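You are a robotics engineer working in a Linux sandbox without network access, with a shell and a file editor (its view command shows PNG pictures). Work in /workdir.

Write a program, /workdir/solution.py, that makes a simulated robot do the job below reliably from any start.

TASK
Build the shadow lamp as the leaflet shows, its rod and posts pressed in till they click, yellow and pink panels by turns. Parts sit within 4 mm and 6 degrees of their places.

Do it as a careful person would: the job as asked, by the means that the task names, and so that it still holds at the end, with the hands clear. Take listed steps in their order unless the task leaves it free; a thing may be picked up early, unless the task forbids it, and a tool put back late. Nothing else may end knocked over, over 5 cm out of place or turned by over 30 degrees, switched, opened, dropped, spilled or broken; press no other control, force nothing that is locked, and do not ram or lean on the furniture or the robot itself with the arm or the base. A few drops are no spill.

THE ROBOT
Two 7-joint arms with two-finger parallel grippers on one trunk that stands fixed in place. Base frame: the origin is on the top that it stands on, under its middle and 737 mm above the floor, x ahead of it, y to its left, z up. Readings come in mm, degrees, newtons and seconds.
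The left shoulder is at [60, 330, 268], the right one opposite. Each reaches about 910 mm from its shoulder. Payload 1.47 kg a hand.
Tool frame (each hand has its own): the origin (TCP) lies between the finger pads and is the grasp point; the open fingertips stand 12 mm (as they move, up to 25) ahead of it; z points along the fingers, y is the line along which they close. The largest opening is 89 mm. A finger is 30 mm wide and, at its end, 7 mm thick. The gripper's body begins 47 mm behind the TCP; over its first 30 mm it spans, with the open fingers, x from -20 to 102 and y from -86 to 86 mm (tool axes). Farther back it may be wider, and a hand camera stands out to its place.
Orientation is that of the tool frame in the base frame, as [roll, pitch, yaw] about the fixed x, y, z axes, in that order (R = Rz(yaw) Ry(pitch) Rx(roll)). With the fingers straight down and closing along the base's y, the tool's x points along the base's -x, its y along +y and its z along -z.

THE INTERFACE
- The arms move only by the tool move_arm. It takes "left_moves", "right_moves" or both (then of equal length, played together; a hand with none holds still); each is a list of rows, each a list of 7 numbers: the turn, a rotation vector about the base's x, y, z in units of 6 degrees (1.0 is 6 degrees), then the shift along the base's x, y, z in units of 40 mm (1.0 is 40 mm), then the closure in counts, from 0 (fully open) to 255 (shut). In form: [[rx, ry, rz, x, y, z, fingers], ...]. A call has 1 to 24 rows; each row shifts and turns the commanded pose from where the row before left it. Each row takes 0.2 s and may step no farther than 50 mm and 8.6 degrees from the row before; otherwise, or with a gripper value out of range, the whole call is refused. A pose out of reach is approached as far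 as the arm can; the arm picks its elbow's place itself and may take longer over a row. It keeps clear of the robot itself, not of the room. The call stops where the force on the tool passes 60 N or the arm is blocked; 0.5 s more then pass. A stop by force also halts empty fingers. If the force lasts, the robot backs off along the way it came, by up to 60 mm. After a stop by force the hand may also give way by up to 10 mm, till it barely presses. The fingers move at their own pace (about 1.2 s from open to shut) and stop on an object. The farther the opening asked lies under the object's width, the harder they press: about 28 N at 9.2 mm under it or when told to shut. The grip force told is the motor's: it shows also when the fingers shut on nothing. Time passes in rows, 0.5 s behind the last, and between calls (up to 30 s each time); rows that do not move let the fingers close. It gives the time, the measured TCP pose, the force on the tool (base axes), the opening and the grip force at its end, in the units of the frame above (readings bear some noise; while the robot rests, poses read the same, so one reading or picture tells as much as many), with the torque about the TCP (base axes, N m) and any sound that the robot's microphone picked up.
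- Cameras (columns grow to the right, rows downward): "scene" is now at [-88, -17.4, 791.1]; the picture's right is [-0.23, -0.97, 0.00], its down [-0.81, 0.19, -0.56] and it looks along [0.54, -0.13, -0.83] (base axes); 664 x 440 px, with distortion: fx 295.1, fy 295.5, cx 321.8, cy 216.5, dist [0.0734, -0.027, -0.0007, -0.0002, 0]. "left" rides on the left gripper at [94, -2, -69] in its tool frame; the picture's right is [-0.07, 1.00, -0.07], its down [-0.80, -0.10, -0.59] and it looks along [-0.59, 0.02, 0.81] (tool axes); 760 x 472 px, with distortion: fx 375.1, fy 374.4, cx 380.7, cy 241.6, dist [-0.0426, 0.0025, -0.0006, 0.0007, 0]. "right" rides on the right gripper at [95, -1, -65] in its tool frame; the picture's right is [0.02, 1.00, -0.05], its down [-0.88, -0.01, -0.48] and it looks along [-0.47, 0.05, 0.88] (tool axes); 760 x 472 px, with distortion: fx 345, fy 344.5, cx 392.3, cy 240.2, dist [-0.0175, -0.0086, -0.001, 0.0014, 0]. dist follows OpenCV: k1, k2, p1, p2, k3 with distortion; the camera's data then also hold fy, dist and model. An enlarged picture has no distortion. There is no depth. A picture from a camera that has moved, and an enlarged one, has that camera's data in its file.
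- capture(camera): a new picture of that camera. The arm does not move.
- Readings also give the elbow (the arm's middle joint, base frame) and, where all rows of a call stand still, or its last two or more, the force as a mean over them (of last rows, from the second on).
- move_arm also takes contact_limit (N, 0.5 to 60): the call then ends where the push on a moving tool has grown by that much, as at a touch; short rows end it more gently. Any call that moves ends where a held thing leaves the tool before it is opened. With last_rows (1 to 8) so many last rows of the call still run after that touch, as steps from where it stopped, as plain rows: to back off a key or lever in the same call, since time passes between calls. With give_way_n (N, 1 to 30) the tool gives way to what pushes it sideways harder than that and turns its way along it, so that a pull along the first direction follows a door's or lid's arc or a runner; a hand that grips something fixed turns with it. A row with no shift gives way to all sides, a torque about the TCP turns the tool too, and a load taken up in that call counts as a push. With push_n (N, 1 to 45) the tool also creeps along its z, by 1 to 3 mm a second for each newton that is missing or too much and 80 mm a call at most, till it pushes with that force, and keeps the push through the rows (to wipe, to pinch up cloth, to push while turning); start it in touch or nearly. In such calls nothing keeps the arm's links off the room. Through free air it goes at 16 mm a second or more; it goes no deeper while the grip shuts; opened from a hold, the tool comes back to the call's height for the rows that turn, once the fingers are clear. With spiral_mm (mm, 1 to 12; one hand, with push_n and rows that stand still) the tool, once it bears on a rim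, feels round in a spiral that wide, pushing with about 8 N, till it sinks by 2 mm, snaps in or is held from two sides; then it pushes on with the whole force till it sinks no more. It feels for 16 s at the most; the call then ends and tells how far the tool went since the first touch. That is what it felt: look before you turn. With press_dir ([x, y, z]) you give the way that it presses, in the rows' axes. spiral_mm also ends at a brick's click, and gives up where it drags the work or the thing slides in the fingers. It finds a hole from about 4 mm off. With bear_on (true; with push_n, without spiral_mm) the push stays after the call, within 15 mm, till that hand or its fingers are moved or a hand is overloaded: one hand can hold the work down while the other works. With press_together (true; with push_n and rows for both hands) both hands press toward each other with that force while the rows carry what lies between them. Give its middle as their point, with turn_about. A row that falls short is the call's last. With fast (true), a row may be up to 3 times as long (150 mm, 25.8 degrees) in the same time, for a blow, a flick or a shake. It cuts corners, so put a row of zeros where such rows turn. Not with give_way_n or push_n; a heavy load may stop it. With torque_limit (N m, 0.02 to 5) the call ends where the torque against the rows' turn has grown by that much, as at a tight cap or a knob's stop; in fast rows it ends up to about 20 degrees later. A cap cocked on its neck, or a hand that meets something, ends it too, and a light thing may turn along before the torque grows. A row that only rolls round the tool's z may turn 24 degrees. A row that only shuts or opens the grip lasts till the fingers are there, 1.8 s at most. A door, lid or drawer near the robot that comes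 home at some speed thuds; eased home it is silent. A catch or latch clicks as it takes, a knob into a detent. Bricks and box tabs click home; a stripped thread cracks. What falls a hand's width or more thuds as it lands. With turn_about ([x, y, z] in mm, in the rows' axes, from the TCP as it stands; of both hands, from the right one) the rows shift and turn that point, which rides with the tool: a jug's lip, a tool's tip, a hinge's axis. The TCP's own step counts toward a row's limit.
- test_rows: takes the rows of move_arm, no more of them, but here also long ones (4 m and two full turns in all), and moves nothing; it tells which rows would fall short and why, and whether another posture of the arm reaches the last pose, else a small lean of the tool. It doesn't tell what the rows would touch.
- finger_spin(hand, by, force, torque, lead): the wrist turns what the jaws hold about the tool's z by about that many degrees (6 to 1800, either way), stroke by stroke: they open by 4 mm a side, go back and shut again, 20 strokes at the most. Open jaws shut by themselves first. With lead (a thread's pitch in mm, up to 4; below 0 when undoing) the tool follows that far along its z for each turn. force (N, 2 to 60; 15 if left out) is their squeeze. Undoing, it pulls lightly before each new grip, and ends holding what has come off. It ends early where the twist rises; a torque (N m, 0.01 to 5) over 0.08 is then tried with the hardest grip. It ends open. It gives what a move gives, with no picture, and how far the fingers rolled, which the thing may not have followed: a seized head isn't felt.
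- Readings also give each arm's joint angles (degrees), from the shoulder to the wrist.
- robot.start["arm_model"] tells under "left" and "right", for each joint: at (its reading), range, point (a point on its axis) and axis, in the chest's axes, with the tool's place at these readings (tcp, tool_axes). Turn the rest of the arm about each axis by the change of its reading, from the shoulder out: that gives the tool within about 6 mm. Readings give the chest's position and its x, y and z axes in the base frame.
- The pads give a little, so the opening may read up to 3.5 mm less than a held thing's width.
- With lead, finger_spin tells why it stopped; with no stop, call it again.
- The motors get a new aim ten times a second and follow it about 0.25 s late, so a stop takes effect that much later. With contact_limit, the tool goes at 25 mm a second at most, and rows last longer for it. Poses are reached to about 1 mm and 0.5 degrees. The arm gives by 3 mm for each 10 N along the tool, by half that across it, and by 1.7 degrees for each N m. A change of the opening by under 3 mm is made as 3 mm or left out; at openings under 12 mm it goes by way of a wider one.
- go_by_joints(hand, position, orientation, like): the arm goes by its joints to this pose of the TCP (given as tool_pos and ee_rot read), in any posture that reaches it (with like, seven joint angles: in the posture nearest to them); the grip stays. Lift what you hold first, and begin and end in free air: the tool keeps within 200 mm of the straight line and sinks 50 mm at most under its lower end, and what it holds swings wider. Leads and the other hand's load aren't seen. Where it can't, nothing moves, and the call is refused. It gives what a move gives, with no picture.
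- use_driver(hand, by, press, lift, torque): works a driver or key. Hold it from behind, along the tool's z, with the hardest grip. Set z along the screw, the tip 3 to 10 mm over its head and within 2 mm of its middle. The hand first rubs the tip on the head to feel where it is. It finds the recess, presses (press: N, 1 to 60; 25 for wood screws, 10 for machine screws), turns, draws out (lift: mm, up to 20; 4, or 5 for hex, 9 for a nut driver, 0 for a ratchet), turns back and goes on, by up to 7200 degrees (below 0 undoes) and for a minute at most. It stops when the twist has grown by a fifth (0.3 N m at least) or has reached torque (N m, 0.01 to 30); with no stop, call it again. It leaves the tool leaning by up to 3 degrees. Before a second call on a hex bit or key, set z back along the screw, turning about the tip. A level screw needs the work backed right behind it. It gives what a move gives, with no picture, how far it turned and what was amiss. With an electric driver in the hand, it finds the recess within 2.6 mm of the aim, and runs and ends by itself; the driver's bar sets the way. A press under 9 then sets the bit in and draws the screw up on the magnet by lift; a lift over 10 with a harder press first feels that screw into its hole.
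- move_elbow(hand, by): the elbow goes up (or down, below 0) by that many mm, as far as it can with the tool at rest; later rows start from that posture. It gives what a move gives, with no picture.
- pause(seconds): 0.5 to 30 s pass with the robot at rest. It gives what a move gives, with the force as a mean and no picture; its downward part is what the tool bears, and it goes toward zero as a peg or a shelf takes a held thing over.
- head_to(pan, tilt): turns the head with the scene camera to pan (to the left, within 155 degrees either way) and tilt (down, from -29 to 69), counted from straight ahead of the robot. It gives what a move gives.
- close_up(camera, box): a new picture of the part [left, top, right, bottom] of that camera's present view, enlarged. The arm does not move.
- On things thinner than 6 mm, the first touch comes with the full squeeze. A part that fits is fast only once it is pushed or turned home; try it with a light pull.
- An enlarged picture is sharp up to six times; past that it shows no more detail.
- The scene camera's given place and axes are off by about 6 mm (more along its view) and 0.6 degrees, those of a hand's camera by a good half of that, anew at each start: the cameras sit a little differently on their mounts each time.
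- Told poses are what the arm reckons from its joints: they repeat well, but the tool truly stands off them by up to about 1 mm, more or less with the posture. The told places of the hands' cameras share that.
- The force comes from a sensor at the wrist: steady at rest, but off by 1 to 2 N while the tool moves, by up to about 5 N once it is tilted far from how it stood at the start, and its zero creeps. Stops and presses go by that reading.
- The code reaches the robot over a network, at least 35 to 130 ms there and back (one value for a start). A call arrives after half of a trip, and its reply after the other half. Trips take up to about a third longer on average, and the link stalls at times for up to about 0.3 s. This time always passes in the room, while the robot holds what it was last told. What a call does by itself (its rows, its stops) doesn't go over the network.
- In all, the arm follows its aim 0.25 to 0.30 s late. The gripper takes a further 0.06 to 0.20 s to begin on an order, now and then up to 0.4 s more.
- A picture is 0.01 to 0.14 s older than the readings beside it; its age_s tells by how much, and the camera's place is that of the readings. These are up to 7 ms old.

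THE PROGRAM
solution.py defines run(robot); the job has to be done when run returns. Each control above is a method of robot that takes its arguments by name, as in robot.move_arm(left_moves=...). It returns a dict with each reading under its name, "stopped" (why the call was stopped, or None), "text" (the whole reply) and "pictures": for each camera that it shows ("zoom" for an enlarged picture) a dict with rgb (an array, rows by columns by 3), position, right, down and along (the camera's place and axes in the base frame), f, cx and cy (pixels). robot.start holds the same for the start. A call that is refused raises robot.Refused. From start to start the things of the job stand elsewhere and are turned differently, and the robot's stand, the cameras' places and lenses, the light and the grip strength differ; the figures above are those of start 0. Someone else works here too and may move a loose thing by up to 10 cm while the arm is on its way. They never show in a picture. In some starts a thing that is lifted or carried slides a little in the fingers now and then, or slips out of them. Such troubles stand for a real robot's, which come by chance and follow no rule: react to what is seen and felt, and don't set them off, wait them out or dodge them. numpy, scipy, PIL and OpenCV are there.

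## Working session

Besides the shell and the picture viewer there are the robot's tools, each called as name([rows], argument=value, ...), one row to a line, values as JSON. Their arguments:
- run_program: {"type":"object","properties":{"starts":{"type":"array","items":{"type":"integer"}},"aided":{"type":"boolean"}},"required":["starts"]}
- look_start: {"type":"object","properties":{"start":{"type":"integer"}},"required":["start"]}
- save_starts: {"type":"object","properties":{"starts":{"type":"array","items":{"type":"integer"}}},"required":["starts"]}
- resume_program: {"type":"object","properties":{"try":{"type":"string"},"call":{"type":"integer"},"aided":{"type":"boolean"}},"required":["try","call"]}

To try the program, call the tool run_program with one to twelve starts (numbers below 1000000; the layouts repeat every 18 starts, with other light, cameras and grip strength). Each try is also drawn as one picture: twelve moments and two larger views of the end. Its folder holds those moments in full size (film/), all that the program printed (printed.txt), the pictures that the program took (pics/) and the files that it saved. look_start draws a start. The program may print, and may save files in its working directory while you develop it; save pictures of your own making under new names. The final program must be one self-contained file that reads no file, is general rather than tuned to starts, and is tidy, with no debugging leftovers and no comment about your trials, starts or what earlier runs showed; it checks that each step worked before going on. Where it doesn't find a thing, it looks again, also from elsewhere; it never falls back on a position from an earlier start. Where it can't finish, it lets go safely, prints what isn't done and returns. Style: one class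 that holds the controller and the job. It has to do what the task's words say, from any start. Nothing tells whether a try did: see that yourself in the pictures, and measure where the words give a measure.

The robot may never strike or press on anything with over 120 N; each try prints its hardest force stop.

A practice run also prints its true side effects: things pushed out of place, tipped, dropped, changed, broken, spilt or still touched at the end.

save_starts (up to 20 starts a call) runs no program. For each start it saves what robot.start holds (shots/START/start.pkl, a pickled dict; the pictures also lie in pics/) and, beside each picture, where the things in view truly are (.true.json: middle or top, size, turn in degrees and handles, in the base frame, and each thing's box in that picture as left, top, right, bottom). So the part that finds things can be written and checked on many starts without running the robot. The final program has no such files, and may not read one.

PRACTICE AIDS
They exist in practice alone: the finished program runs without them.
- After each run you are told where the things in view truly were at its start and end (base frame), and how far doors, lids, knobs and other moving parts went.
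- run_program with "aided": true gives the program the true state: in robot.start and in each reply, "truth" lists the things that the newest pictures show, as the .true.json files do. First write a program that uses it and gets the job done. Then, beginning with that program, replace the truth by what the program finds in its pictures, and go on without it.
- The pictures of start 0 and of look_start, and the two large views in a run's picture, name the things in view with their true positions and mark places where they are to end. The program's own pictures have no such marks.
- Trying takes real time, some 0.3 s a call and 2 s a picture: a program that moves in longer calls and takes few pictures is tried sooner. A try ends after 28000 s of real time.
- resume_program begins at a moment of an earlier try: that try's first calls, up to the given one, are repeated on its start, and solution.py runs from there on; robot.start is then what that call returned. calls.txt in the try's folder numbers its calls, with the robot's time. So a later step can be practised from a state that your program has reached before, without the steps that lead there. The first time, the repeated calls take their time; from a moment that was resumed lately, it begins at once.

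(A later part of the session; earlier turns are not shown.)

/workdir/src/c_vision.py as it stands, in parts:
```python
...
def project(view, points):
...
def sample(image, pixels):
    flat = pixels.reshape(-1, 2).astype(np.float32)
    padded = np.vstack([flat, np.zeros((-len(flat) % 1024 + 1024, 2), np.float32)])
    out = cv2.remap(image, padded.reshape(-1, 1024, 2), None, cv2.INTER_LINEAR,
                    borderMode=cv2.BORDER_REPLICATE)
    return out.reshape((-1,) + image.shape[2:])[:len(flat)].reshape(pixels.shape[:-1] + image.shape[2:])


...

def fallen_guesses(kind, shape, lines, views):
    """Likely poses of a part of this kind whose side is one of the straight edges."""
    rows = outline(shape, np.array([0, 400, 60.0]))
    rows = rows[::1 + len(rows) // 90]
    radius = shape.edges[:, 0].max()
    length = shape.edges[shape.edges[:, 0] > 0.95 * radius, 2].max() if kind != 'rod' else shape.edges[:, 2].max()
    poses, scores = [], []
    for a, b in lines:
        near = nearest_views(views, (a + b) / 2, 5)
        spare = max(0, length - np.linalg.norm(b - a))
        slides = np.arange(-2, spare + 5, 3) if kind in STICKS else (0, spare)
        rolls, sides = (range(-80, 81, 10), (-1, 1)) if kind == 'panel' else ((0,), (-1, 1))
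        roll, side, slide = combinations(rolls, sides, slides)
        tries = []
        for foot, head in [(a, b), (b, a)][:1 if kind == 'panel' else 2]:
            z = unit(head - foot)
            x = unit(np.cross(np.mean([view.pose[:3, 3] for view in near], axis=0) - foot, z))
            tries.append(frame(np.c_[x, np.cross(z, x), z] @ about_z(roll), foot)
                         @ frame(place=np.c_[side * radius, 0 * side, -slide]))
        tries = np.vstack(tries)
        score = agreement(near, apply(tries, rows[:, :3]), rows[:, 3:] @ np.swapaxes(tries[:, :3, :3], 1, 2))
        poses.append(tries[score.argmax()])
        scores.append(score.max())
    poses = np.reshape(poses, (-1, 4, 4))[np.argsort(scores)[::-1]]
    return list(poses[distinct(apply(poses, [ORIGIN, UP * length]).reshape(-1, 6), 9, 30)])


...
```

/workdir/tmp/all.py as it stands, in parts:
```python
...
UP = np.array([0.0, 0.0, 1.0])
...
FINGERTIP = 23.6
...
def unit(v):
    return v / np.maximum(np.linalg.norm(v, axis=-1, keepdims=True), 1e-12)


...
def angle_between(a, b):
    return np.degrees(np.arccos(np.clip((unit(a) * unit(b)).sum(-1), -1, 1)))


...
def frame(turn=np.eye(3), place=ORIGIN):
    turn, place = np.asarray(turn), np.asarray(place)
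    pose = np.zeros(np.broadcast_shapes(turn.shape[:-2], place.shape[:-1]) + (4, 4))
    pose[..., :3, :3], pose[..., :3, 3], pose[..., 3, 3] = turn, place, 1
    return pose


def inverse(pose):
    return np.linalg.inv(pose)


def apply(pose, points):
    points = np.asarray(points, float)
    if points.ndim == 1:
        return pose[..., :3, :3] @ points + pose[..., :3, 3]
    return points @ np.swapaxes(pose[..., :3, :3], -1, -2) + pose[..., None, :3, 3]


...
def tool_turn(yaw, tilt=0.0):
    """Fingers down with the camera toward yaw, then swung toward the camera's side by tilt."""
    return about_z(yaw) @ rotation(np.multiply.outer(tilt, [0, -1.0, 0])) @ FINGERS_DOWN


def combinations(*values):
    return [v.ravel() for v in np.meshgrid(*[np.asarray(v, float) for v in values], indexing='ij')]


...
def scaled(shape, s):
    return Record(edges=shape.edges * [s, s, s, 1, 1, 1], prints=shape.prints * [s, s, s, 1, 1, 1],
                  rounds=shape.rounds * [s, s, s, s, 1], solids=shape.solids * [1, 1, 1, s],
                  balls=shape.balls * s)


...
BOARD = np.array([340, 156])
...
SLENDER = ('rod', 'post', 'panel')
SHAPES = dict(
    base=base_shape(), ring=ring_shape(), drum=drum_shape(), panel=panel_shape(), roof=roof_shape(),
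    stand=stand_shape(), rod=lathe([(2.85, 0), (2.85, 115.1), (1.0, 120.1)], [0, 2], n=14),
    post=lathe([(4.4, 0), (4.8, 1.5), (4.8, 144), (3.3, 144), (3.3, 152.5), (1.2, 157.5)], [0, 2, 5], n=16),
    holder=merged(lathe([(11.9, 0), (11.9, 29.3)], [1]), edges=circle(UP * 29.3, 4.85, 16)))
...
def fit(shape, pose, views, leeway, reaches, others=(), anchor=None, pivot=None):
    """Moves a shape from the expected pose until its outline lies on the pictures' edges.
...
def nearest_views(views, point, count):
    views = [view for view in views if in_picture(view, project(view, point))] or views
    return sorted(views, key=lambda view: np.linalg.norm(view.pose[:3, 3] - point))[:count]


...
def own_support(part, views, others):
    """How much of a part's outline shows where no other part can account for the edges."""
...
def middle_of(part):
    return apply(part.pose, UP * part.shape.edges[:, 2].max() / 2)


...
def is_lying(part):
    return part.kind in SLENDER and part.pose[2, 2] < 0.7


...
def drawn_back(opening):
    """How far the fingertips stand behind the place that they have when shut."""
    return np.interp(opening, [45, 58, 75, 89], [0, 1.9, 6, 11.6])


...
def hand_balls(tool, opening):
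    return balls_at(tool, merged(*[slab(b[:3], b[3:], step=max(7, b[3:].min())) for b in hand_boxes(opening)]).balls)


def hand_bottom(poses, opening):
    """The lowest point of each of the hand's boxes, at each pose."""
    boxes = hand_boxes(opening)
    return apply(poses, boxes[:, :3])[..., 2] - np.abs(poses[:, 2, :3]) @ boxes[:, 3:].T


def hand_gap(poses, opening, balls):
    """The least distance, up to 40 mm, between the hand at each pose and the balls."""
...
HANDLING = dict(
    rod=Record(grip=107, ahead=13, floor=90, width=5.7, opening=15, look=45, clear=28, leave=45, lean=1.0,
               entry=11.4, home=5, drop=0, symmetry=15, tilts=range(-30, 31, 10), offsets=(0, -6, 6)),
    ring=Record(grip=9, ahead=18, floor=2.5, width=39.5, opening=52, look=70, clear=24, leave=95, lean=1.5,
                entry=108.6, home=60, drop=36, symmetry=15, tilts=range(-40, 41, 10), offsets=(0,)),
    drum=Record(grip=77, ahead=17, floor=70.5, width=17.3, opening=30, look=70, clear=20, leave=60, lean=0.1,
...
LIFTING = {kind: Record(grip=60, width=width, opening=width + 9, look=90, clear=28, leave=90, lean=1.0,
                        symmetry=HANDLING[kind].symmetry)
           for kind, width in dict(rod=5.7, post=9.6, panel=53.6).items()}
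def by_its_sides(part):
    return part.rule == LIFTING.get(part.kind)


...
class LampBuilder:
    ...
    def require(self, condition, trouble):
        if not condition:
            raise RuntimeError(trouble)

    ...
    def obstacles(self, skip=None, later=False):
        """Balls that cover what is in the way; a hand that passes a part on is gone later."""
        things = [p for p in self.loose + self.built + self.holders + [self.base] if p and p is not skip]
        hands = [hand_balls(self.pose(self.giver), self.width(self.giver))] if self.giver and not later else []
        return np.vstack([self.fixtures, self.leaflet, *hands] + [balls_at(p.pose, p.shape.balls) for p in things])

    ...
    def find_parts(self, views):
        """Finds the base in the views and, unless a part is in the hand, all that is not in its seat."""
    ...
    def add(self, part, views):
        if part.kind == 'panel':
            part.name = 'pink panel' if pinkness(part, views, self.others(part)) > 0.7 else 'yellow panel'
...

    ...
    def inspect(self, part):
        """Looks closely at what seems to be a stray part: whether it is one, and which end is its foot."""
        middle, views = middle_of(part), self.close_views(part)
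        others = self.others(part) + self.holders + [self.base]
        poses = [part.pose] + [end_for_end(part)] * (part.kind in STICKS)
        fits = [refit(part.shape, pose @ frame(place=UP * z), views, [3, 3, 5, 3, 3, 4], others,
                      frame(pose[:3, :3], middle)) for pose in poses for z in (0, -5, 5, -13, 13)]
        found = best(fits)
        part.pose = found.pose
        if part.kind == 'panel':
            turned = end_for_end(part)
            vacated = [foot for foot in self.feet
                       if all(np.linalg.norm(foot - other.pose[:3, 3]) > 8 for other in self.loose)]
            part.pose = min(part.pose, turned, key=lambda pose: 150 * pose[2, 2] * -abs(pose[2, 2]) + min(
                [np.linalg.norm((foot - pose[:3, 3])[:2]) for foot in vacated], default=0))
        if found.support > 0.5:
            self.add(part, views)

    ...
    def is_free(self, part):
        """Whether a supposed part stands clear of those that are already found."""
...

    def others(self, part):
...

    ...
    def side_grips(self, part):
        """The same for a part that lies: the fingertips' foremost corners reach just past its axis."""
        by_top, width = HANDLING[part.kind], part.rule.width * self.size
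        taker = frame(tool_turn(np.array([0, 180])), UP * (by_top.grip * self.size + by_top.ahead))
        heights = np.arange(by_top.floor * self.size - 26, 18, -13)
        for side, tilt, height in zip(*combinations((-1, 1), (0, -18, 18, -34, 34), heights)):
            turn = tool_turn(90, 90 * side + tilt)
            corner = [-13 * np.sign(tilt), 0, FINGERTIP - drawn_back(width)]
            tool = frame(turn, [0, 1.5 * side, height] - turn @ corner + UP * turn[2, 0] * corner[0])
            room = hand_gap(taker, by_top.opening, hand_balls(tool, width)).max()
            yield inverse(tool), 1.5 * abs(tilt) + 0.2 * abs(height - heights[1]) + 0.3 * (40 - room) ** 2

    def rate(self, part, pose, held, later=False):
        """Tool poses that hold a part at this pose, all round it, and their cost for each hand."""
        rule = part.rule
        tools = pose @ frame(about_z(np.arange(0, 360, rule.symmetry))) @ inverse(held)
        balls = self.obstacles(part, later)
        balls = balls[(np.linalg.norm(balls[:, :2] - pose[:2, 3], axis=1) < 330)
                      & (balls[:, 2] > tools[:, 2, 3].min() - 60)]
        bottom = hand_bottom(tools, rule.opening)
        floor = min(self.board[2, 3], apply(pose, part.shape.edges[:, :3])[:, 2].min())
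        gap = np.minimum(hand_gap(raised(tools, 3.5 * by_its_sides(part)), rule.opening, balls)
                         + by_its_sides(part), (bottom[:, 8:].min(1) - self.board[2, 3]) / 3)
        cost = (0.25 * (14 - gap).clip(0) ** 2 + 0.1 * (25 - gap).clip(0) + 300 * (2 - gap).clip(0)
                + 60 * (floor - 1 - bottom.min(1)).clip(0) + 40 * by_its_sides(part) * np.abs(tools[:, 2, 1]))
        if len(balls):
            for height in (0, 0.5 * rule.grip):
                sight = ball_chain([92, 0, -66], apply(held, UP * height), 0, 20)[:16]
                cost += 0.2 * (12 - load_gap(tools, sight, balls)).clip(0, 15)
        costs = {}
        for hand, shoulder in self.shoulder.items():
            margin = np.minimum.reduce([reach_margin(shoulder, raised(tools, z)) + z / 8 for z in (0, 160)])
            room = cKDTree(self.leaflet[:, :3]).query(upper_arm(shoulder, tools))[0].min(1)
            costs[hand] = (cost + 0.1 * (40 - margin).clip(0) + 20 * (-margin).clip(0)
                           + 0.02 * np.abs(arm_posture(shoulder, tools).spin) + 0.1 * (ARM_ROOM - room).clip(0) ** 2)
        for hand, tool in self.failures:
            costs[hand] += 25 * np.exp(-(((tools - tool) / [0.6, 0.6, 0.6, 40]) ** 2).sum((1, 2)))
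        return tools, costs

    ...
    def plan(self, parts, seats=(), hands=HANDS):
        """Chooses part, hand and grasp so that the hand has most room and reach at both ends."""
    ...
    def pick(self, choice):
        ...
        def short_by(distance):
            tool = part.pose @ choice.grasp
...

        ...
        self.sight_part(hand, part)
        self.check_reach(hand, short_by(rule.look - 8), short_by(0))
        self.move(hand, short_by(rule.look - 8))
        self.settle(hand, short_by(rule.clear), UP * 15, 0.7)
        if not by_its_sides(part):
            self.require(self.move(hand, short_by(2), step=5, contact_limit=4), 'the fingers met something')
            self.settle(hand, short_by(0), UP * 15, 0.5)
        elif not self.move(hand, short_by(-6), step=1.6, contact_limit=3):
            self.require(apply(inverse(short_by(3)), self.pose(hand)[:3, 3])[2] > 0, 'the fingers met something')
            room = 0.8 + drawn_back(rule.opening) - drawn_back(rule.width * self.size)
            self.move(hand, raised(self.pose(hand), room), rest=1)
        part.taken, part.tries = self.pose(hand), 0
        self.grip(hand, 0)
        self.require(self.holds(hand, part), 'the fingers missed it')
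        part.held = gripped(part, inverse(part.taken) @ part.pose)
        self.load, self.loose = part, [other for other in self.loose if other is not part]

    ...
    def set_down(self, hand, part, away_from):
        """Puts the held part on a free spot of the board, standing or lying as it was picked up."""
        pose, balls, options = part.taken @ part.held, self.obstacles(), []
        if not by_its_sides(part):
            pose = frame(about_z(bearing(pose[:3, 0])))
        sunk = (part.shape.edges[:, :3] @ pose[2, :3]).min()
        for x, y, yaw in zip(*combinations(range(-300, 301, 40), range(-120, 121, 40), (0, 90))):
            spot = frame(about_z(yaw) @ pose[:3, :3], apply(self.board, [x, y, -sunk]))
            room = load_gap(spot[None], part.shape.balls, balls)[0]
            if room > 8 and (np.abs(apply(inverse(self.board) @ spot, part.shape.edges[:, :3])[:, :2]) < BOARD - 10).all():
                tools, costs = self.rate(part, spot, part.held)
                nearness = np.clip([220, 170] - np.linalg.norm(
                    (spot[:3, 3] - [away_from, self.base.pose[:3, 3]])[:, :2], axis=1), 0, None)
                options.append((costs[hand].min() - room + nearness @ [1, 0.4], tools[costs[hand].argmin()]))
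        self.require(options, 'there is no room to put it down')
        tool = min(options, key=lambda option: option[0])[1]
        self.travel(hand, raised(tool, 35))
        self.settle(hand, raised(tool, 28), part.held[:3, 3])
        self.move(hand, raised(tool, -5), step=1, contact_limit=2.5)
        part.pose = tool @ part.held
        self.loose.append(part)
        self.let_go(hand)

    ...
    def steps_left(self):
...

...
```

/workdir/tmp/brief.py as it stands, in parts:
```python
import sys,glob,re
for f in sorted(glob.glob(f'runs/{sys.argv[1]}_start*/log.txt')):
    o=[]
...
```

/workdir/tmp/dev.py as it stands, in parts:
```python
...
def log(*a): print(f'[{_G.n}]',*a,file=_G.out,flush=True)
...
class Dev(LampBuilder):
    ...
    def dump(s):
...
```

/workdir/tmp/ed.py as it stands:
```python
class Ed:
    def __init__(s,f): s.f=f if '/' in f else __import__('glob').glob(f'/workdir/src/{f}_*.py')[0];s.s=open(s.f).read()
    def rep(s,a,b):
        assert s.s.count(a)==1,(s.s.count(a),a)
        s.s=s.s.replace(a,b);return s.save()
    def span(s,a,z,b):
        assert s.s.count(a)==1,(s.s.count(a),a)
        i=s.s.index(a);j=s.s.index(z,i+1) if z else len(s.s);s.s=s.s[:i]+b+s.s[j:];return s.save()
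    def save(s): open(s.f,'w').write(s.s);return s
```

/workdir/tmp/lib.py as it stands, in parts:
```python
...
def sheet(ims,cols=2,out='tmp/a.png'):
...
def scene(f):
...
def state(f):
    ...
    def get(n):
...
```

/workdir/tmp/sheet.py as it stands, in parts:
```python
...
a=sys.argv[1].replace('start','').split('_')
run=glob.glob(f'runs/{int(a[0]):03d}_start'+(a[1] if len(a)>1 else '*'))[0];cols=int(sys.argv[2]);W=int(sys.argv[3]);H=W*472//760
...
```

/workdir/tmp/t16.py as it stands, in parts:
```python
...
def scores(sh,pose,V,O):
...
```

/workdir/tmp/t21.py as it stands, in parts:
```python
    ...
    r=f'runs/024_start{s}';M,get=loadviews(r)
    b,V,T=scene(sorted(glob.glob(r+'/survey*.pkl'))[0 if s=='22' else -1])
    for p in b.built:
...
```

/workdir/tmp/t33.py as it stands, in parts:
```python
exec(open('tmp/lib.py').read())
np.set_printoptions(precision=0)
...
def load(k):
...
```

```bash
cd /workdir && grep "INSPECT\|SIDE" runs/031_start49/log.txt | cut -c1-210 | head -24; python tmp/sheet.py 031_49 2 640 $(awk '$1>620 && $1<643 && /close_up/{print $1}' runs/031_start49/calls.txt | tail -2) $(awk '$1>360 && $1<390 && /capture/{print $1}' runs/031_start49/calls.txt | head -4)
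```

```text
[148] INSPECT rod 0.51 [0.66, 0.67, 0.66, 0.51, 0.51, 0.62, 0.62, 0.61, 0.52, 0.47] True [ 389.5 -160.4    8.9] est-true [ 0.5  0.6 -2.1] tilt 90.5/90
[148] PLAN rod SIDE [ 396.5 -218.4    9.4] right tilt 1 spin -110 gap 9.1 reach 90 cost 190 t=270 real=343
[411] INSPECT post 0.47 [0.48, 0.49, 0.47, 0.46, 0.47, 0.51, 0.5, 0.51, 0.49, 0.49] True [320.3  77.   66.3] est-true [105.3 282.  -17.7] tilt 150.4/0
[638] PLAN post SIDE [323.1 114.7 133. ] right tilt 66 spin -86 gap -76.0 reach 22 cost 62 t=940 real=1246
[646] PLAN post SIDE [323.1 114.7 133. ] left tilt 85 spin -110 gap 24.8 reach 66 cost 64 t=955 real=1261
[712] INSPECT post 0.49 [0.35, 0.36, 0.33, 0.29, 0.29, 0.36, 0.35, 0.35, 0.32, 0.35] False [391.9  36.9  -4. ] est-true [ -79.1  112.9 -100. ] tilt 92.6/0
[727] INSPECT post 0.49 [0.31, 0.31, 0.32, 0.32, 0.32, 0.36, 0.32, 0.36, 0.34, 0.38] False [391.4  36.9  -5.3] est-true [ -79.6  112.9 -101.3] tilt 87.8/0
[783] INSPECT post 0.56 [0.49, 0.52, 0.49, 0.5, 0.51, 0.47, 0.47, 0.48, 0.44, 0.49] True [322.4  76.9  71.6] est-true [-148.6  152.9  -24.4] tilt 149.8/0
[783] PLAN post SIDE [325.  115.4 137.9] left tilt 67 spin -133 gap 12.1 reach 6 cost 76 t=1211 real=1573
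[851] INSPECT post 0.47 [0.35, 0.36, 0.35, 0.35, 0.32, 0.34, 0.34, 0.38, 0.34, 0.36] False [451.5  30.8  -1.6] est-true [-19.5 106.8 -97.6] tilt 89.9/0
[866] INSPECT post 0.46 [0.33, 0.34, 0.35, 0.33, 0.34, 0.34, 0.34, 0.37, 0.32, 0.35] False [391.2  33.8  -5.5] est-true [ -79.8  109.8 -101.5] tilt 88.3/0
[881] INSPECT post 0.46 [0.37, 0.36, 0.37, 0.36, 0.36, 0.37, 0.35, 0.37, 0.34, 0.33] False [392.7  34.8  -6.3] est-true [ -78.3  110.8 -102.3] tilt 87.2/0
[943] INSPECT post 0.52 [0.39, 0.38, 0.38, 0.33, 0.36, 0.35, 0.35, 0.36, 0.28, 0.35] False [390.7  35.4   0.5] est-true [-80.3 111.4 -95.5] tilt 90.1/0
[954] INSPECT post 0.39 [0.35, 0.32, 0.36, 0.32, 0.35, 0.35, 0.36, 0.35, 0.34, 0.38] False [ 928.7 -163.    47.8] est-true [347.7 -25.  -48.2] tilt 95.4/0
[1016] INSPECT post 0.46 [0.32, 0.33, 0.33, 0.33, 0.33, 0.32, 0.34, 0.33, 0.33, 0.33] False [425.2  30.7  -8. ] est-true [ -45.8  106.7 -104. ] tilt 87.2/0
[1031] INSPECT post 0.44 [0.34, 0.35, 0.34, 0.32, 0.34, 0.34, 0.33, 0.36, 0.34, 0.35] False [421.8  31.3  -4.8] est-true [ -49.2  107.3 -100.8] tilt 89.9/0
[1044] INSPECT post 0.44 [0.51, 0.5, 0.52, 0.51, 0.51, 0.53, 0.54, 0.56, 0.54, 0.54] True [324.1  78.7  70.9] est-true [-146.9  154.7  -25.1] tilt 150.1/0
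[1044] PLAN post SIDE [326.7 116.8 137.4] right tilt 66 spin -86 gap -76.0 reach 21 cost 83 t=1666 real=2087
[1051] PLAN post SIDE [326.7 116.8 137.4] left tilt 83 spin -102 gap 24.2 reach 18 cost 85 t=1679 real=2098
[1118] INSPECT post 0.50 [0.37, 0.35, 0.37, 0.29, 0.36, 0.37, 0.37, 0.37, 0.31, 0.29] False [390.7  35.3   0.3] est-true [-80.3 111.3 -95.7] tilt 90.3/0
[1131] INSPECT post 0.49 [0.48, 0.48, 0.48, 0.47, 0.48, 0.51, 0.51, 0.51, 0.5, 0.49] True [322.   74.3  70.2] est-true [-149.   150.3  -25.8] tilt 150.1/0
[1131] PLAN post SIDE [324.8 112.4 136.7] left tilt 74 spin -127 gap 14.4 reach 41 cost 88 t=1825 real=2254
[1193] INSPECT post 0.55 [0.54, 0.54, 0.55, 0.55, 0.5, 0.5, 0.49, 0.51, 0.46, 0.51] True [322.7  73.8  67.7] est-true [-148.3  149.8  -28.3] tilt 150.0/0
[1193] PLAN post SIDE [325.5 112.1 134.1] right tilt 69 spin -105 gap -27.7 reach 4 cost 92 t=1941 real=2384
6
```

View /workdir/tmp/a.png

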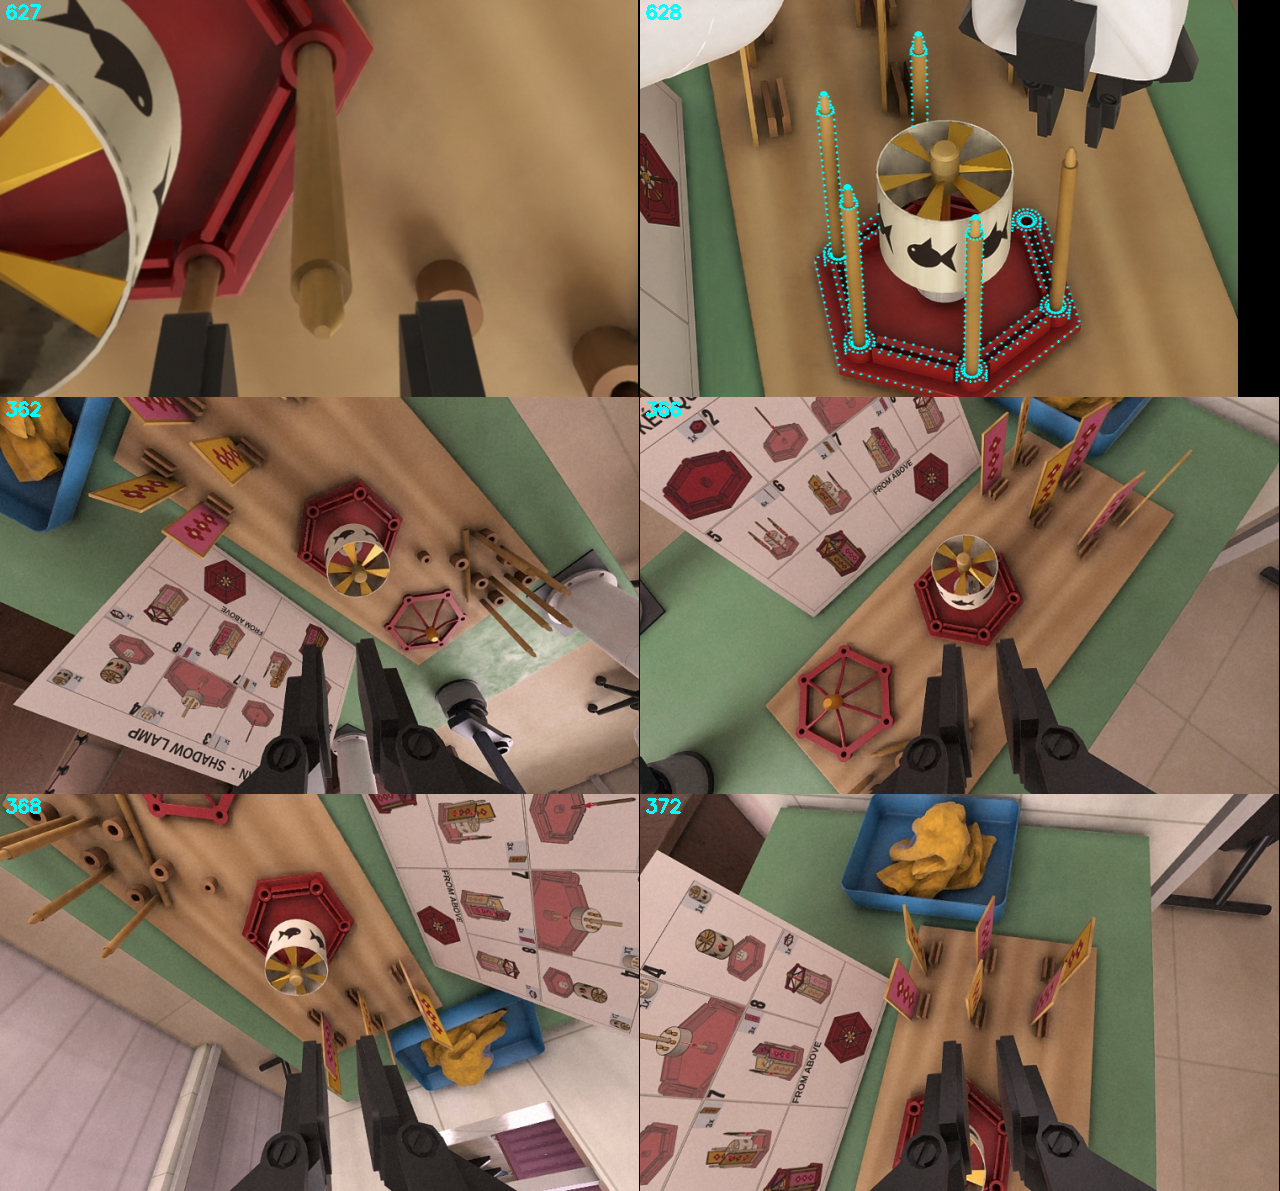

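```bash
cd /workdir && for s in 52 56 51 58; do echo == $s; grep -B4 "met something\|missed it" runs/031_start$s/log.txt | grep "PLAN\|pick \|sight_part" | sed 's/  */ /g; s/ t=.*//; s/strain.*est/est/' | cut -c1-130 | head -9; done; python - <<'E'
import subprocess,cv2,numpy as np,re
ims=[]
for s,k in ((52,0),(52,2),(56,0),(56,1),(51,0),(51,1),(58,0),(58,1)):
    L=open(f'/workdir/runs/031_start{s}/log.txt').read().split('\n');idx=[i for i,l in enumerate(L) if 'met something' in l or 'missed it' in l][k]
    n=[l for l in L[:idx] if 'sight_part' in l][-1].split(']')[0][1:]
    subprocess.run(['python','tmp/sheet.py',f'031_{s}','1','480',n],capture_output=True);ims.append(cv2.imread('tmp/a.png'))
ims.append(ims[0]*0)
cv2.imwrite('tmp/a.png',np.vstack([np.hstack(ims[i:i+3]) for i in (0,3,6)]))
E
```

```text
== 52
[147] PLAN rod SIDE [370.4 -99.6 7.5] left tilt -1 spin -99 gap 5.9 reach 92 cost 63
[154] fit sight_part rod sup 0.67 n 69 est-true [ 0.7 -0.3 -2.4] tilt 89.6/90
[158] pick [399.9 -75.8 35.2] F [0.2 0.1 0.5] w 14.8 STOP
[220] PLAN rod SIDE [370.4 -99.8 7.7] left tilt -1 spin -99 gap 2.3 reach 96 cost 71
[227] fit sight_part rod sup 0.66 n 68 est-true [ 0.5 -0. -2.2] tilt 89.5/90
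[234] pick [400.7 -76.1 34.7] F [0.2 0.2 0.4] w 14.8 STOP
[307] PLAN rod SIDE [370.3 -99.6 7.6] left tilt -0 spin -101 gap 2.9 reach 90 cost 161
[314] fit sight_part rod sup 0.64 n 68 est-true [ 0.4 -0.1 -1.9] tilt 89.4/90
[318] pick [409.5 -68. 34.8] F [0. 0.2 0.4] w 14.8 STOP
== 56
[151] PLAN rod SIDE [ 338.7 -167.4 2. ] left tilt -1 spin -18 gap -0.4 reach 108 cost 103
[156] fit sight_part rod sup 0.60 n 69 est-true [-0.4 -0.6 -1.6] tilt 89.2/90
[160] pick [ 330. -130. 30.9] F [-0.8 1.3 0.1] w 14.1 STOP
[218] PLAN rod SIDE [ 338.6 -167.4 1.9] right tilt 17 spin -143 gap 3.7 reach 23 cost 75
[225] fit sight_part rod sup 0.65 n 69 est-true [ 0.8 -0.9 -2.7] tilt 88.7/90
[232] pick [ 332.8 -133.6 33.7] F [0.3 0.1 0.7] w 14.4 STOP
[294] PLAN rod SIDE [ 338.9 -167.5 1.8] right tilt -1 spin -134 gap -0.2 reach 29 cost 101
[301] fit sight_part rod sup 0.64 n 69 est-true [ 0.9 -0.7 -2.7] tilt 87.9/90
[305] pick [ 331.4 -129.4 31.3] F [-0.5 -0.6 1.9] w 14.7 STOP
== 51
[770] PLAN yellow panel SIDE [563.6 210.9 14.5] left tilt -7 spin -23 gap 3.9 reach 103 cost 44
[775] fit sight_part panel sup 0.82 n 164 est-true [ 0.2 0.1 -0.4] tilt 83.5/84
[781] pick [545.2 224.8 37.2] F [-0.4 -0.5 0.5] w 62.0 STOP
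[858] PLAN yellow panel SIDE [572.5 223.5 20.4] left tilt -16 spin -24 gap 11.2 reach 72 cost 214
[863] fit sight_part panel sup 0.82 n 153 est-true [-0.9 0.5 -0.7] tilt 90.0/90
[867] pick [560.2 239. 44.9] F [-0.6 -0.4 0.8] w 62.0 STOP
[938] PLAN yellow panel SIDE [572.2 223.2 20.2] left tilt -16 spin -24 gap 10.4 reach 72 cost 237
[943] fit sight_part panel sup 0.82 n 152 est-true [-0.9 0.9 -0.5] tilt 90.0/90
[947] pick [559.2 239.2 45.1] F [-0.5 0. 0.6] w 62.0 STOP
== 58
[579] PLAN post SIDE [494.6 -29.1 8.3] right tilt -17 spin 66 gap -2.7 reach 72 cost 323
[584] fit sight_part post sup 0.68 n 87 est-true [-0.2 0.4 -0.4] tilt 90.1/90
[588] pick [509.7 -86.1 36.1] F [-0.9 0.1 1.2] w 18.6 STOP
[700] PLAN post SIDE [494.6 -29.1 8.5] right tilt -0 spin 72 gap -1.5 reach 69 cost 260
[703] fit sight_part post sup 0.71 n 93 est-true [ 0.1 0.3 -0.3] tilt 90.1/90
[707] pick [514.1 -82. 33.5] F [-1.1 -0.4 0.2] w 18.6 STOP
```

View /workdir/tmp/a.png

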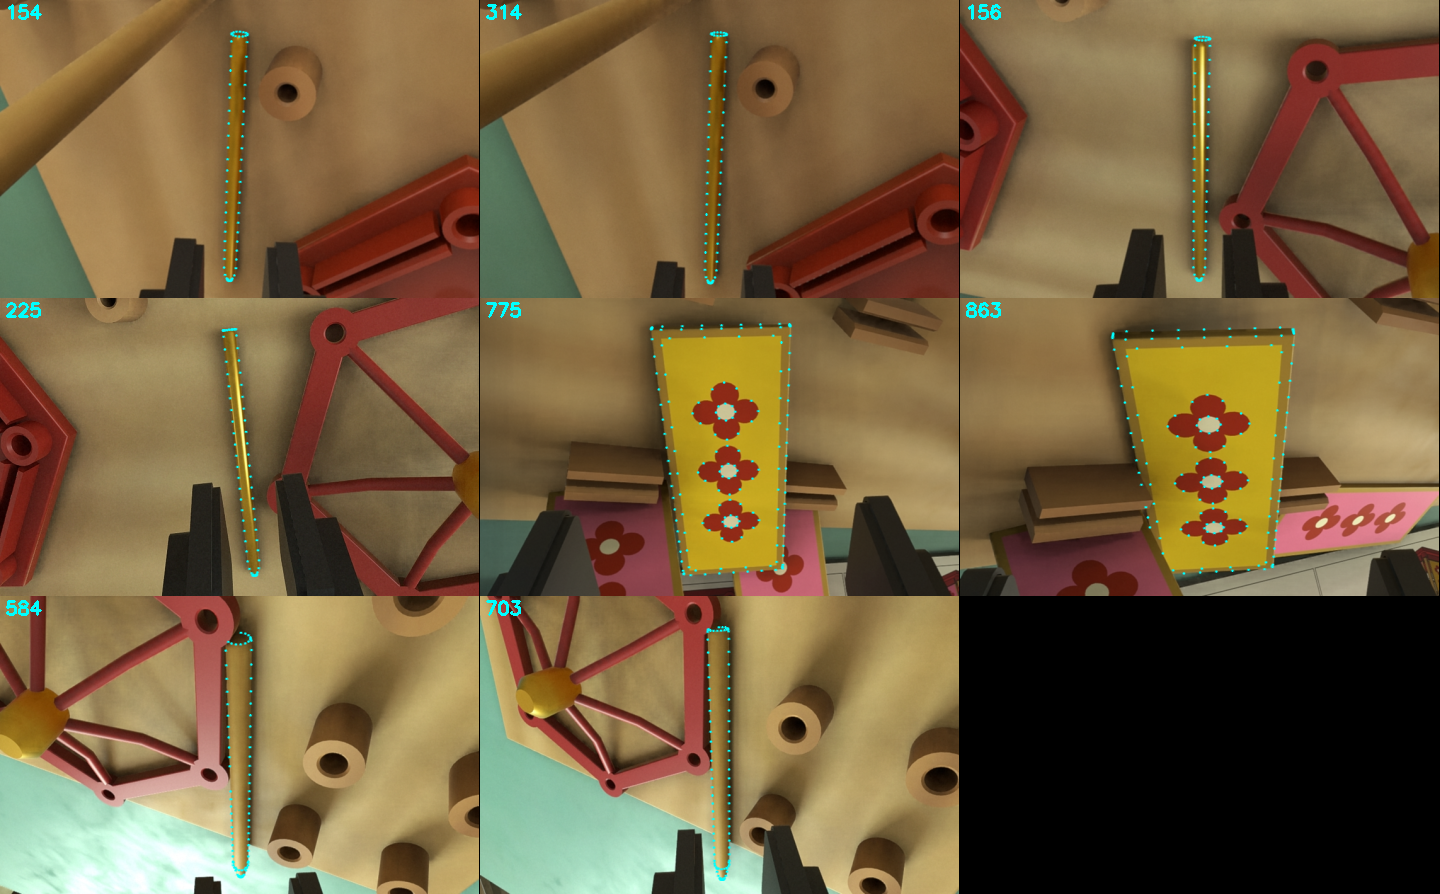

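```bash
cd /workdir && python - <<'E'
import glob,re,numpy as np
for f in sorted(glob.glob('runs/0[23]*_start*/log.txt')):
    L=open(f).read().split('\n');z=[float(re.search(r'\[\s*\S+\s+\S+\s+(\S+)\s*\]',l[6:])[1]) for l in L if re.search('cal (left|right)',l)]
    for i,l in enumerate(L):
        if 'SIDE' in l and z:
            nxt=[]
            for m in L[i+1:i+12]:
                if 'PLAN' in m or 'RECOVER' in m: break
                nxt.append(m)
            pk=[m for m in nxt if ' pick ' in m];sp=[m for m in nxt if 'sight_part' in m];fl=[m for m in nxt if 'FAIL' in m]
            if pk:
                h=float(re.search(r'pick \[\s*\S+\s+\S+\s+(\S+)\s*\]',pk[0])[1])
                print(f[5:-8],re.search('(rod|post|panel)',l)[1],re.search(r'(left|right) tilt \S+',l)[0],re.search(r'gap \S+',l)[0],'over board %.1f'%(h-np.mean(z[-2:])),z[-2:],re.search(r'est-true \[.*\]',sp[0])[0] if 'est-true' in sp[0] else '','FAIL' if fl else 'ok')
E
```

```text
029_start36 rod right tilt 0 gap 18.9 over board 25.3 [3.8, 3.8] est-true [ 0.5  0.9 -1.4] ok
031_start49 rod right tilt 1 gap 9.1 over board 27.7 [4.2, 7.8] est-true [ 0.4  1.1 -1.5] ok
031_start50 rod right tilt -0 gap 0.3 over board 26.1 [8.2, 6.9] est-true [ 0.4 -0.5 -1.1] ok
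031_start51 panel left tilt 18 gap 8.0 over board 24.8 [7.5, 8.3] est-true [ 0.3  0.9 -0.3] ok
031_start51 panel left tilt -7 gap 3.9 over board 29.3 [7.5, 8.3] est-true [ 0.2  0.1 -0.4] FAIL
031_start51 panel left tilt -16 gap 11.2 over board 37.0 [7.5, 8.3] est-true [-0.9  0.5 -0.7] FAIL
031_start51 panel left tilt -16 gap 10.4 over board 37.2 [7.5, 8.3] est-true [-0.9  0.9 -0.5] FAIL
031_start51 panel left tilt -16 gap 13.4 over board 37.3 [7.5, 8.3] est-true [-0.1  0.2 -0.4] FAIL
031_start51 panel left tilt -16 gap 12.7 over board 37.3 [7.5, 8.3] est-true [ 0.   0.2 -0.6] FAIL
031_start51 panel left tilt -17 gap 12.4 over board 37.1 [7.5, 8.3] est-true [-0.1  0.4 -0.6] FAIL
031_start51 panel left tilt -16 gap 15.2 over board 37.4 [7.5, 8.3] est-true [-0.1  0.1 -0.5] FAIL
031_start51 panel left tilt -17 gap 14.3 over board 37.6 [7.5, 8.3] est-true [-0.2  0.2 -0.5] FAIL
031_start52 rod left tilt -1 gap 5.9 over board 28.4 [7.3, 6.4] est-true [ 0.7 -0.3 -2.4] FAIL
031_start52 rod left tilt -1 gap 2.3 over board 27.9 [7.3, 6.4] est-true [ 0.5 -0.  -2.2] FAIL
031_start52 rod left tilt -0 gap 2.9 over board 27.9 [7.3, 6.4] est-true [ 0.4 -0.1 -1.9] FAIL
031_start52 rod right tilt 0 gap 10.8 over board 27.0 [7.3, 6.4] est-true [-0.3 -0.7 -1.1] ok
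031_start52 post right tilt 6 gap 27.8 over board 24.5 [7.3, 6.4] est-true [ 0.7 -0.1 -0.9] ok
031_start53 panel right tilt 29 gap -1.2 over board 26.9 [3.1, 3.8] est-true [-0.8 -1.6 -0.7] ok
031_start53 panel right tilt 8 gap 40.0 over board 18.2 [3.1, 3.8] est-true [-0.2 -1.4 -0.2] ok
031_start54 post left tilt -3 gap 2.5 over board 28.4 [4.0, 1.6] est-true [ 0.1 -0.  -0.4] ok
031_start54 post left tilt -4 gap 1.0 over board 32.9 [4.0, 1.6] est-true [-0.7  0.1 -0.7] ok
031_start56 rod left tilt -1 gap -0.4 over board 29.5 [0.7, 2.1] est-true [-0.4 -0.6 -1.6] FAIL
031_start56 rod right tilt 17 gap 3.7 over board 32.3 [0.7, 2.1] est-true [ 0.8 -0.9 -2.7] FAIL
031_start56 rod right tilt -1 gap -0.2 over board 29.9 [0.7, 2.1] est-true [ 0.9 -0.7 -2.7] FAIL
031_start56 rod left tilt 17 gap 2.3 over board 31.5 [0.7, 2.1] est-true [ 0.8 -0.2 -2.3] FAIL
031_start56 rod left tilt 20 gap 1.0 over board 31.9 [0.7, 2.1] est-true [ 1.3 -0.5 -1.9] FAIL
031_start56 rod left tilt -1 gap 0.3 over board 29.3 [0.7, 2.1] est-true [-0.3 -0.5 -2.1] FAIL
031_start56 rod right tilt 1 gap 3.6 over board 27.4 [0.7, 2.1] est-true [ 0.4 -1.4 -2.2] ok
031_start58 post right tilt -17 gap -2.7 over board 32.6 [4.2, 2.7] est-true [-0.2  0.4 -0.4] FAIL
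031_start58 post right tilt -0 gap -1.5 over board 30.1 [4.2, 2.7] est-true [ 0.1  0.3 -0.3] FAIL
```

```bash
cd /workdir && cat > tmp/t34.py <<'E'
exec(open('tmp/lib.py').read())
np.set_printoptions(precision=0)
F=[]
for r in sorted(glob.glob(f'runs/{sys.argv[1]}_start*')):
    seen=[]
    for f in sorted(glob.glob(r+'/survey*.pkl'),key=lambda s:int(s.split('survey')[1][:-4])):
        c=f.replace('survey','lying')+'x'
        if not os.path.exists(c):
            b,V,T=scene(f);pickle.dump([t for t in T if t.get('tilt',0)>40 and any(k in t['name'] for k in SLENDER)],open(c,'wb'))
        T=pickle.load(open(c,'rb'));key=[(t['name'],tuple(np.round(np.array(t['centre'])/40))) for t in T[:1]]
        if T and seen.count(key)<2: seen.append(key);F.append(f)
for f in F[int(sys.argv[2])::2]:
    b,V,T=scene(f);T=pickle.load(open(f.replace('survey','lying')+'x','rb'));out=[];t0=time.time()
    def insp(p):
        d=min([np.linalg.norm(middle_of(p)-t['centre']) for t in T if p.kind in t['name']]+[999])
        out.append(f'{p.kind}{p.support:.2f}'+('*' if d<22 else str(middle_of(p))))
        if d<22: b.add(p,V)
    b.inspect=insp;b.close_views=lambda p:V
    b.find_parts(V);print(f[14:-4].replace('/survey','/'),'OK  ' if len(b.loose+b.built)==16 else 'MISS',*out,flush=True)
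E
(timeout 570 python tmp/t34.py 031 0 > tmp/o1.txt 2>&1 & timeout 570 python tmp/t34.py 031 1 > tmp/o2.txt 2>&1; wait); sort tmp/o1.txt tmp/o2.txt | sed 's/\. */ /2g' | cut -c1-150 | head -40
```

```text
    T=pickle.load(open(c,'rb'));key=[(t['name'],tuple(np round(np array(t['centre'])/40))) for t in T[:1]]
  File "/workdir/tmp/t34.py", line 10, in <module>
49/133 OK   rod0.51*
49/697 MISS post0.49[392 37 2 ] post0 49[401 34 5 ]
51/646 MISS panel0.68* panel0 62* panel0 39[728 308 18 ]
51/910 OK   panel0.69* panel0 68*
52/205 OK   rod0.47*
53/1038 OK   panel0.64* panel0 64*
53/1256 OK   panel0.66*
53/714 OK   panel0.61* panel0 63*
54/223 OK   post0.42* post0 39*
55/786 OK   panel0.68*
56/203 OK   rod0.57*
57/692 MISS
58/633 MISS panel0.45[387 480 69 ] panel0 44[601 366 68 ] panel0 44[601 366 68 ] panel0 44[386 480 69 ] panel0 43[610 439 68 ] panel0 43[610 439 68 ] 
59/551 OK   post0.50*
EOFError: Ran out of input
Traceback (most recent call last):
```

```bash
cd /workdir && grep -c "is_tinted" src/c_vision.py; python - <<'E'
exec(open('tmp/ed.py').read())
e=Ed('c')
if 'is_tinted' not in e.s:
    e.rep('''def fallen_guesses(''','''def is_tinted(shape, pose, views):
    """Whether the views show the warm colours of wood, brass or lamp paper where the shape would be."""
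    points = apply(pose, shape.balls[:, :3])
    colours = np.vstack([sample(view.image, project(view, points)) for view in views])
    return np.mean(colours[:, 1:].min(1) < 0.68 * colours[:, 0]) > 0.55


def fallen_guesses(''')
    e.rep('''        poses.append(tries[score.argmax()])
        scores.append(score.max())
''','''        if is_tinted(shape, tries[score.argmax()], near):
            poses.append(tries[score.argmax()])
            scores.append(score.max())
''')
    e.rep('''        rolls, sides = (range(-80, 81, 10), (-1, 1)) if kind == 'panel' else ((0,), (-1, 1))
        roll, side, slide = combinations(rolls, sides, slides)
''','''        roll, side, slide = combinations(range(-80, 81, 10) if kind == 'panel' else [0], (-1, 1), slides)
''')
    Ed('n').rep("        if found.support > 0.5:\n","        if found.support > 0.5 and (part.kind not in SLENDER or is_tinted(part.shape, part.pose, views)):\n")
E
(timeout 570 python tmp/t34.py 031 0 > tmp/o1.txt 2>&1 & timeout 570 python tmp/t34.py 031 1 > tmp/o2.txt 2>&1; wait); sort tmp/o1.txt tmp/o2.txt | sed 's/\. */ /2g' | cut -c1-130 | head -40
```

```text
0
49/133 OK   rod0.51*
49/398 MISS post0.37[255 -20 10 ] post0 35[241 -16 4 ] post0 35[269 -21 13 ]
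49/697 MISS post0.37[247 -19 8 ] post0 36[258 -21 11 ]
50/124 OK   rod0.49*
51/646 MISS panel0.68* panel0 62*
51/828 OK   panel0.65* panel0 60*
51/910 OK   panel0.69* panel0 68*
52/132 OK   rod0.46*
52/205 OK   rod0.47*
52/861 OK   post0.45*
53/1038 OK   panel0.64* panel0 64*
53/1130 OK   panel0.65* panel0 63*
53/1256 OK   panel0.66*
53/1312 OK   panel0.63*
53/714 OK   panel0.61* panel0 61*
53/772 OK   panel0.63* panel0 66*
54/223 OK   post0.42* post0 39*
55/522 OK   post0.50*
55/786 OK   panel0.68*
56/136 OK   rod0.59*
56/203 OK   rod0.57*
57/649 MISS
57/692 MISS panel0.41[ 890 -137 40 ]
58/507 OK   post0.43*
58/633 MISS panel0.45[387 480 69 ] panel0 44[601 366 68 ] panel0 44[601 366 68 ] panel0 44[386 480 69 ] panel0 43[610 439 68 ] pan
59/481 OK   post0.43*
59/551 OK   post0.50*
```

```bash
cd /workdir && cat > tmp/t35.py <<'E'
exec(open('tmp/lib.py').read())
np.set_printoptions(precision=1)
for f in sys.argv[1:]:
    b,V,T=scene(f);T=pickle.load(open(f.replace('survey','lying')+'x','rb'));c=np.array(T[0]['centre']);print(f,T[0]['name'],c,T[0]['tilt'])
    _fg=globals().setdefault('_fg0',fallen_guesses)
    def fallen_guesses(kind,shape,lines,views):
        d=np.linalg.norm(np.cross(lines[:,0]-c,unit(lines[:,1]-lines[:,0])),axis=1);m=(d<10)&(np.linalg.norm(lines.mean(1)-c,axis=1)<70)
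        print(' lines',len(lines),'near',np.nonzero(m)[0]);G=_fg(kind,shape,lines,views)
        D=np.array([np.linalg.norm(apply(g,UP*shape.edges[:,2].max()/2)-c) for g in G]);print(' guesses',len(G),[(i,round(D[i])) for i in np.nonzero(D<45)[0]])
        for i in np.nonzero(D<45)[0][:4]:
            part=Record(kind=kind,shape=shape,pose=G[i]);r=fit(shape,G[i],nearest_views(views,middle_of(part),9),[5,5,6,4,4,4],[4,3,2,1.2,.6],b.others(part),anchor=frame(G[i][:3,:3],middle_of(part)));part.pose=r.pose
            print('  ',i,middle_of(part)-c,round(r.support,2),round(own_support(part,views,b.others(part)),2),b.is_free(part))
        return G
    b.inspect=lambda p:None;b.close_views=lambda p:V;b.find_parts(V)
E
python tmp/t35.py runs/031_start49/survey398.pkl runs/031_start49/survey697.pkl | sed 's/np.int64//g' | cut -c1-160
```

```text
runs/031_start49/survey398.pkl bamboo post [ 300. -227.   13.] 90
 lines 300 near [ 81  86 102 114 134 141 156 165 180]
 guesses 30 [((22), 40), ((25), 44), ((26), 38), ((29), 38)]
   22 [-31.2  27.4   2.9] 0.38 0.32 False
   25 [-31.9  27.5   0.2] 0.4 0.37 False
   26 [-31.9  27.1  -0.4] 0.39 0.38 False
   29 [-32.   26.8  -1.2] 0.43 0.41 False
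runs/031_start49/survey697.pkl bamboo post [ 300. -227.   13.] 90
 lines 300 near [ 62  67  87  88  97 131 133 140 190 192 193 197 208 216 230 238]
 guesses 30 [((1), 45), ((2), 42), ((4), 44), ((5), 43), ((6), 36), ((7), 44), ((8), 37), ((10), 43), ((11), 43), ((12), 11), ((13), 42), ((14), 39), ((15), 43)
   1 [-31.3  26.7  -0.5] 0.43 0.4 False
   2 [-33.3  28.   -0. ] 0.4 0.38 False
   4 [-31.7  26.9  -0.4] 0.39 0.34 False
   5 [-31.5  27.   -0.4] 0.42 0.39 False
```

```bash
cd /workdir && python - <<'E'
exec(open('tmp/ed.py').read())
e=Ed('p')
if 'rolls' not in e.s:
    e.span("        for side, tilt, height in zip(*combinations((-1, 1)","    def rate(",'''        rolls = (0, -14, 14) if part.kind == 'panel' else [0]
        for side, tilt, roll, height in zip(*combinations((-1, 1), (0, -18, 18, -34, 34), rolls, heights)):
            turn = tool_turn(90 + roll, 90 * side + tilt)
            corner = [-13 * np.sign(tilt), 0, FINGERTIP - drawn_back(width) - abs(roll) / 2]
            tool = frame(turn, [0, 1.5 * side, height] - turn @ corner + UP * turn[2, 0] * corner[0])
            room = hand_gap(taker, by_top.opening, hand_balls(tool, width)).max()
            yield inverse(tool), 1.5 * abs(tilt) + 0.2 * abs(height - heights[1]) + 0.3 * (40 - room) ** 2 + abs(roll)

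''')
    e.rep('''                + 60 * (floor - 1 - bottom.min(1)).clip(0) + 40 * by_its_sides(part) * np.abs(tools[:, 2, 1]))
''','''                + 60 * (floor - 1 - bottom.min(1)).clip(0))
        if by_its_sides(part):
            cost += 120 * np.abs(tools[:, 2, 1]) + 50 * (angle_between(tools[:, :3, 2], -UP) - 42).clip(0)
''')
    e.rep("apply(inverse(short_by(3)), self.pose(hand)[:3, 3])[2] > 0","apply(inverse(short_by(5.5)), self.pose(hand)[:3, 3])[2] > 0")
    e.rep('''        """Puts the held part on a free spot of the board, standing or lying as it was picked up."""
        pose, balls, options = part.taken @ part.held, self.obstacles(), []
''','''        """Puts the held part on a free spot, standing or lying as it was picked up, or else back."""
        pose, balls, options = part.taken @ part.held, self.obstacles(), [(np.inf, part.taken)]
''')
    e.rep('''            if room > 8 and (np.abs(apply(inverse(self.board) @ spot, part.shape.edges[:, :3])[:, :2]) < BOARD - 10).all():
''','''            on_board = np.abs(apply(inverse(self.board) @ spot, part.shape.edges[:, :3])[:, :2]) < BOARD - 10
            if room > 8 and on_board.all(1).mean() > 0.65:
''')
    e.rep("        self.require(options, 'there is no room to put it down')\n","")
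    e.rep("range(-300, 301, 40), range(-120, 121, 40), (0, 90)","range(-300, 301, 30), range(-120, 121, 30), (0, 90)")
E
cat > tmp/t36.py <<'E'
exec(open('tmp/lib.py').read())
np.set_printoptions(precision=1)
def st(f):
    b=state(f);b.shapes={k:scaled(x,b.size) for k,x in SHAPES.items()}
    for p in b.loose+b.built+[b.load]*bool(b.load): p.rule=(LIFTING if p.rule.grip==60 else HANDLING)[p.kind]
    return b
for f in ['51/state770','51/state858','53/state1085','49/state638','58/state579','52/state147']:
    g=glob.glob(f'runs/031_start{f}.pkl')
    if not g: print(f,'none');continue
    b=st(g[0]);name,seats=b.steps_left()[0];P=[p for p in b.loose if p.name==name and is_lying(p)]
    if not P: continue
    t=time.time();c=b.plan(P,seats);T=c.part.pose@c.grasp
    print(f,name,round(c.cost),c.hand,'part roll',round(90-angle_between(c.part.pose[:3,0],UP)),'tool roll',round(90-angle_between(T[:3,1],UP)),'lowest',round(hand_bottom(T[None],c.part.rule.opening).min()-b.board[2,3],1),round(time.time()-t,1),'s')
b=st(sorted(glob.glob('runs/031_start58/state8[01]*.pkl'))[-1])
class Stop(Exception): pass
def tr(h,g): print('set down at',apply(inverse(b.board),(g@b.load.held)[:3,3]),'from',apply(inverse(b.board),(b.load.taken@b.load.held)[:3,3]));raise Stop
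b.travel=tr;t=time.time()
try: b.set_down(b.busy,b.load,np.array([502,-105,9.]))
except Stop: print(round(time.time()-t,1),'s')
E
python tmp/t36.py 2>&1 | tail -12
```

```text
51/state770 yellow panel 42 left part roll -11 tool roll -3 lowest -0.5 0.4 s
51/state858 yellow panel 94 left part roll -24 tool roll 10 lowest -1.1 0.6 s
53/state1085 pink panel 52 right part roll 0 tool roll 14 lowest 5.1 0.4 s
49/state638 post 1763 right part roll 6 tool roll 24 lowest 40.1 0.5 s
58/state579 post 351 right part roll 5 tool roll -20 lowest -2.8 0.5 s
52/state147 rod 80 left part roll -2 tool roll -13 lowest -3.7 0.3 s
set down at [-267.6   46.7   35.7] from [-267.6   46.7    0.7]
0.3 s
```

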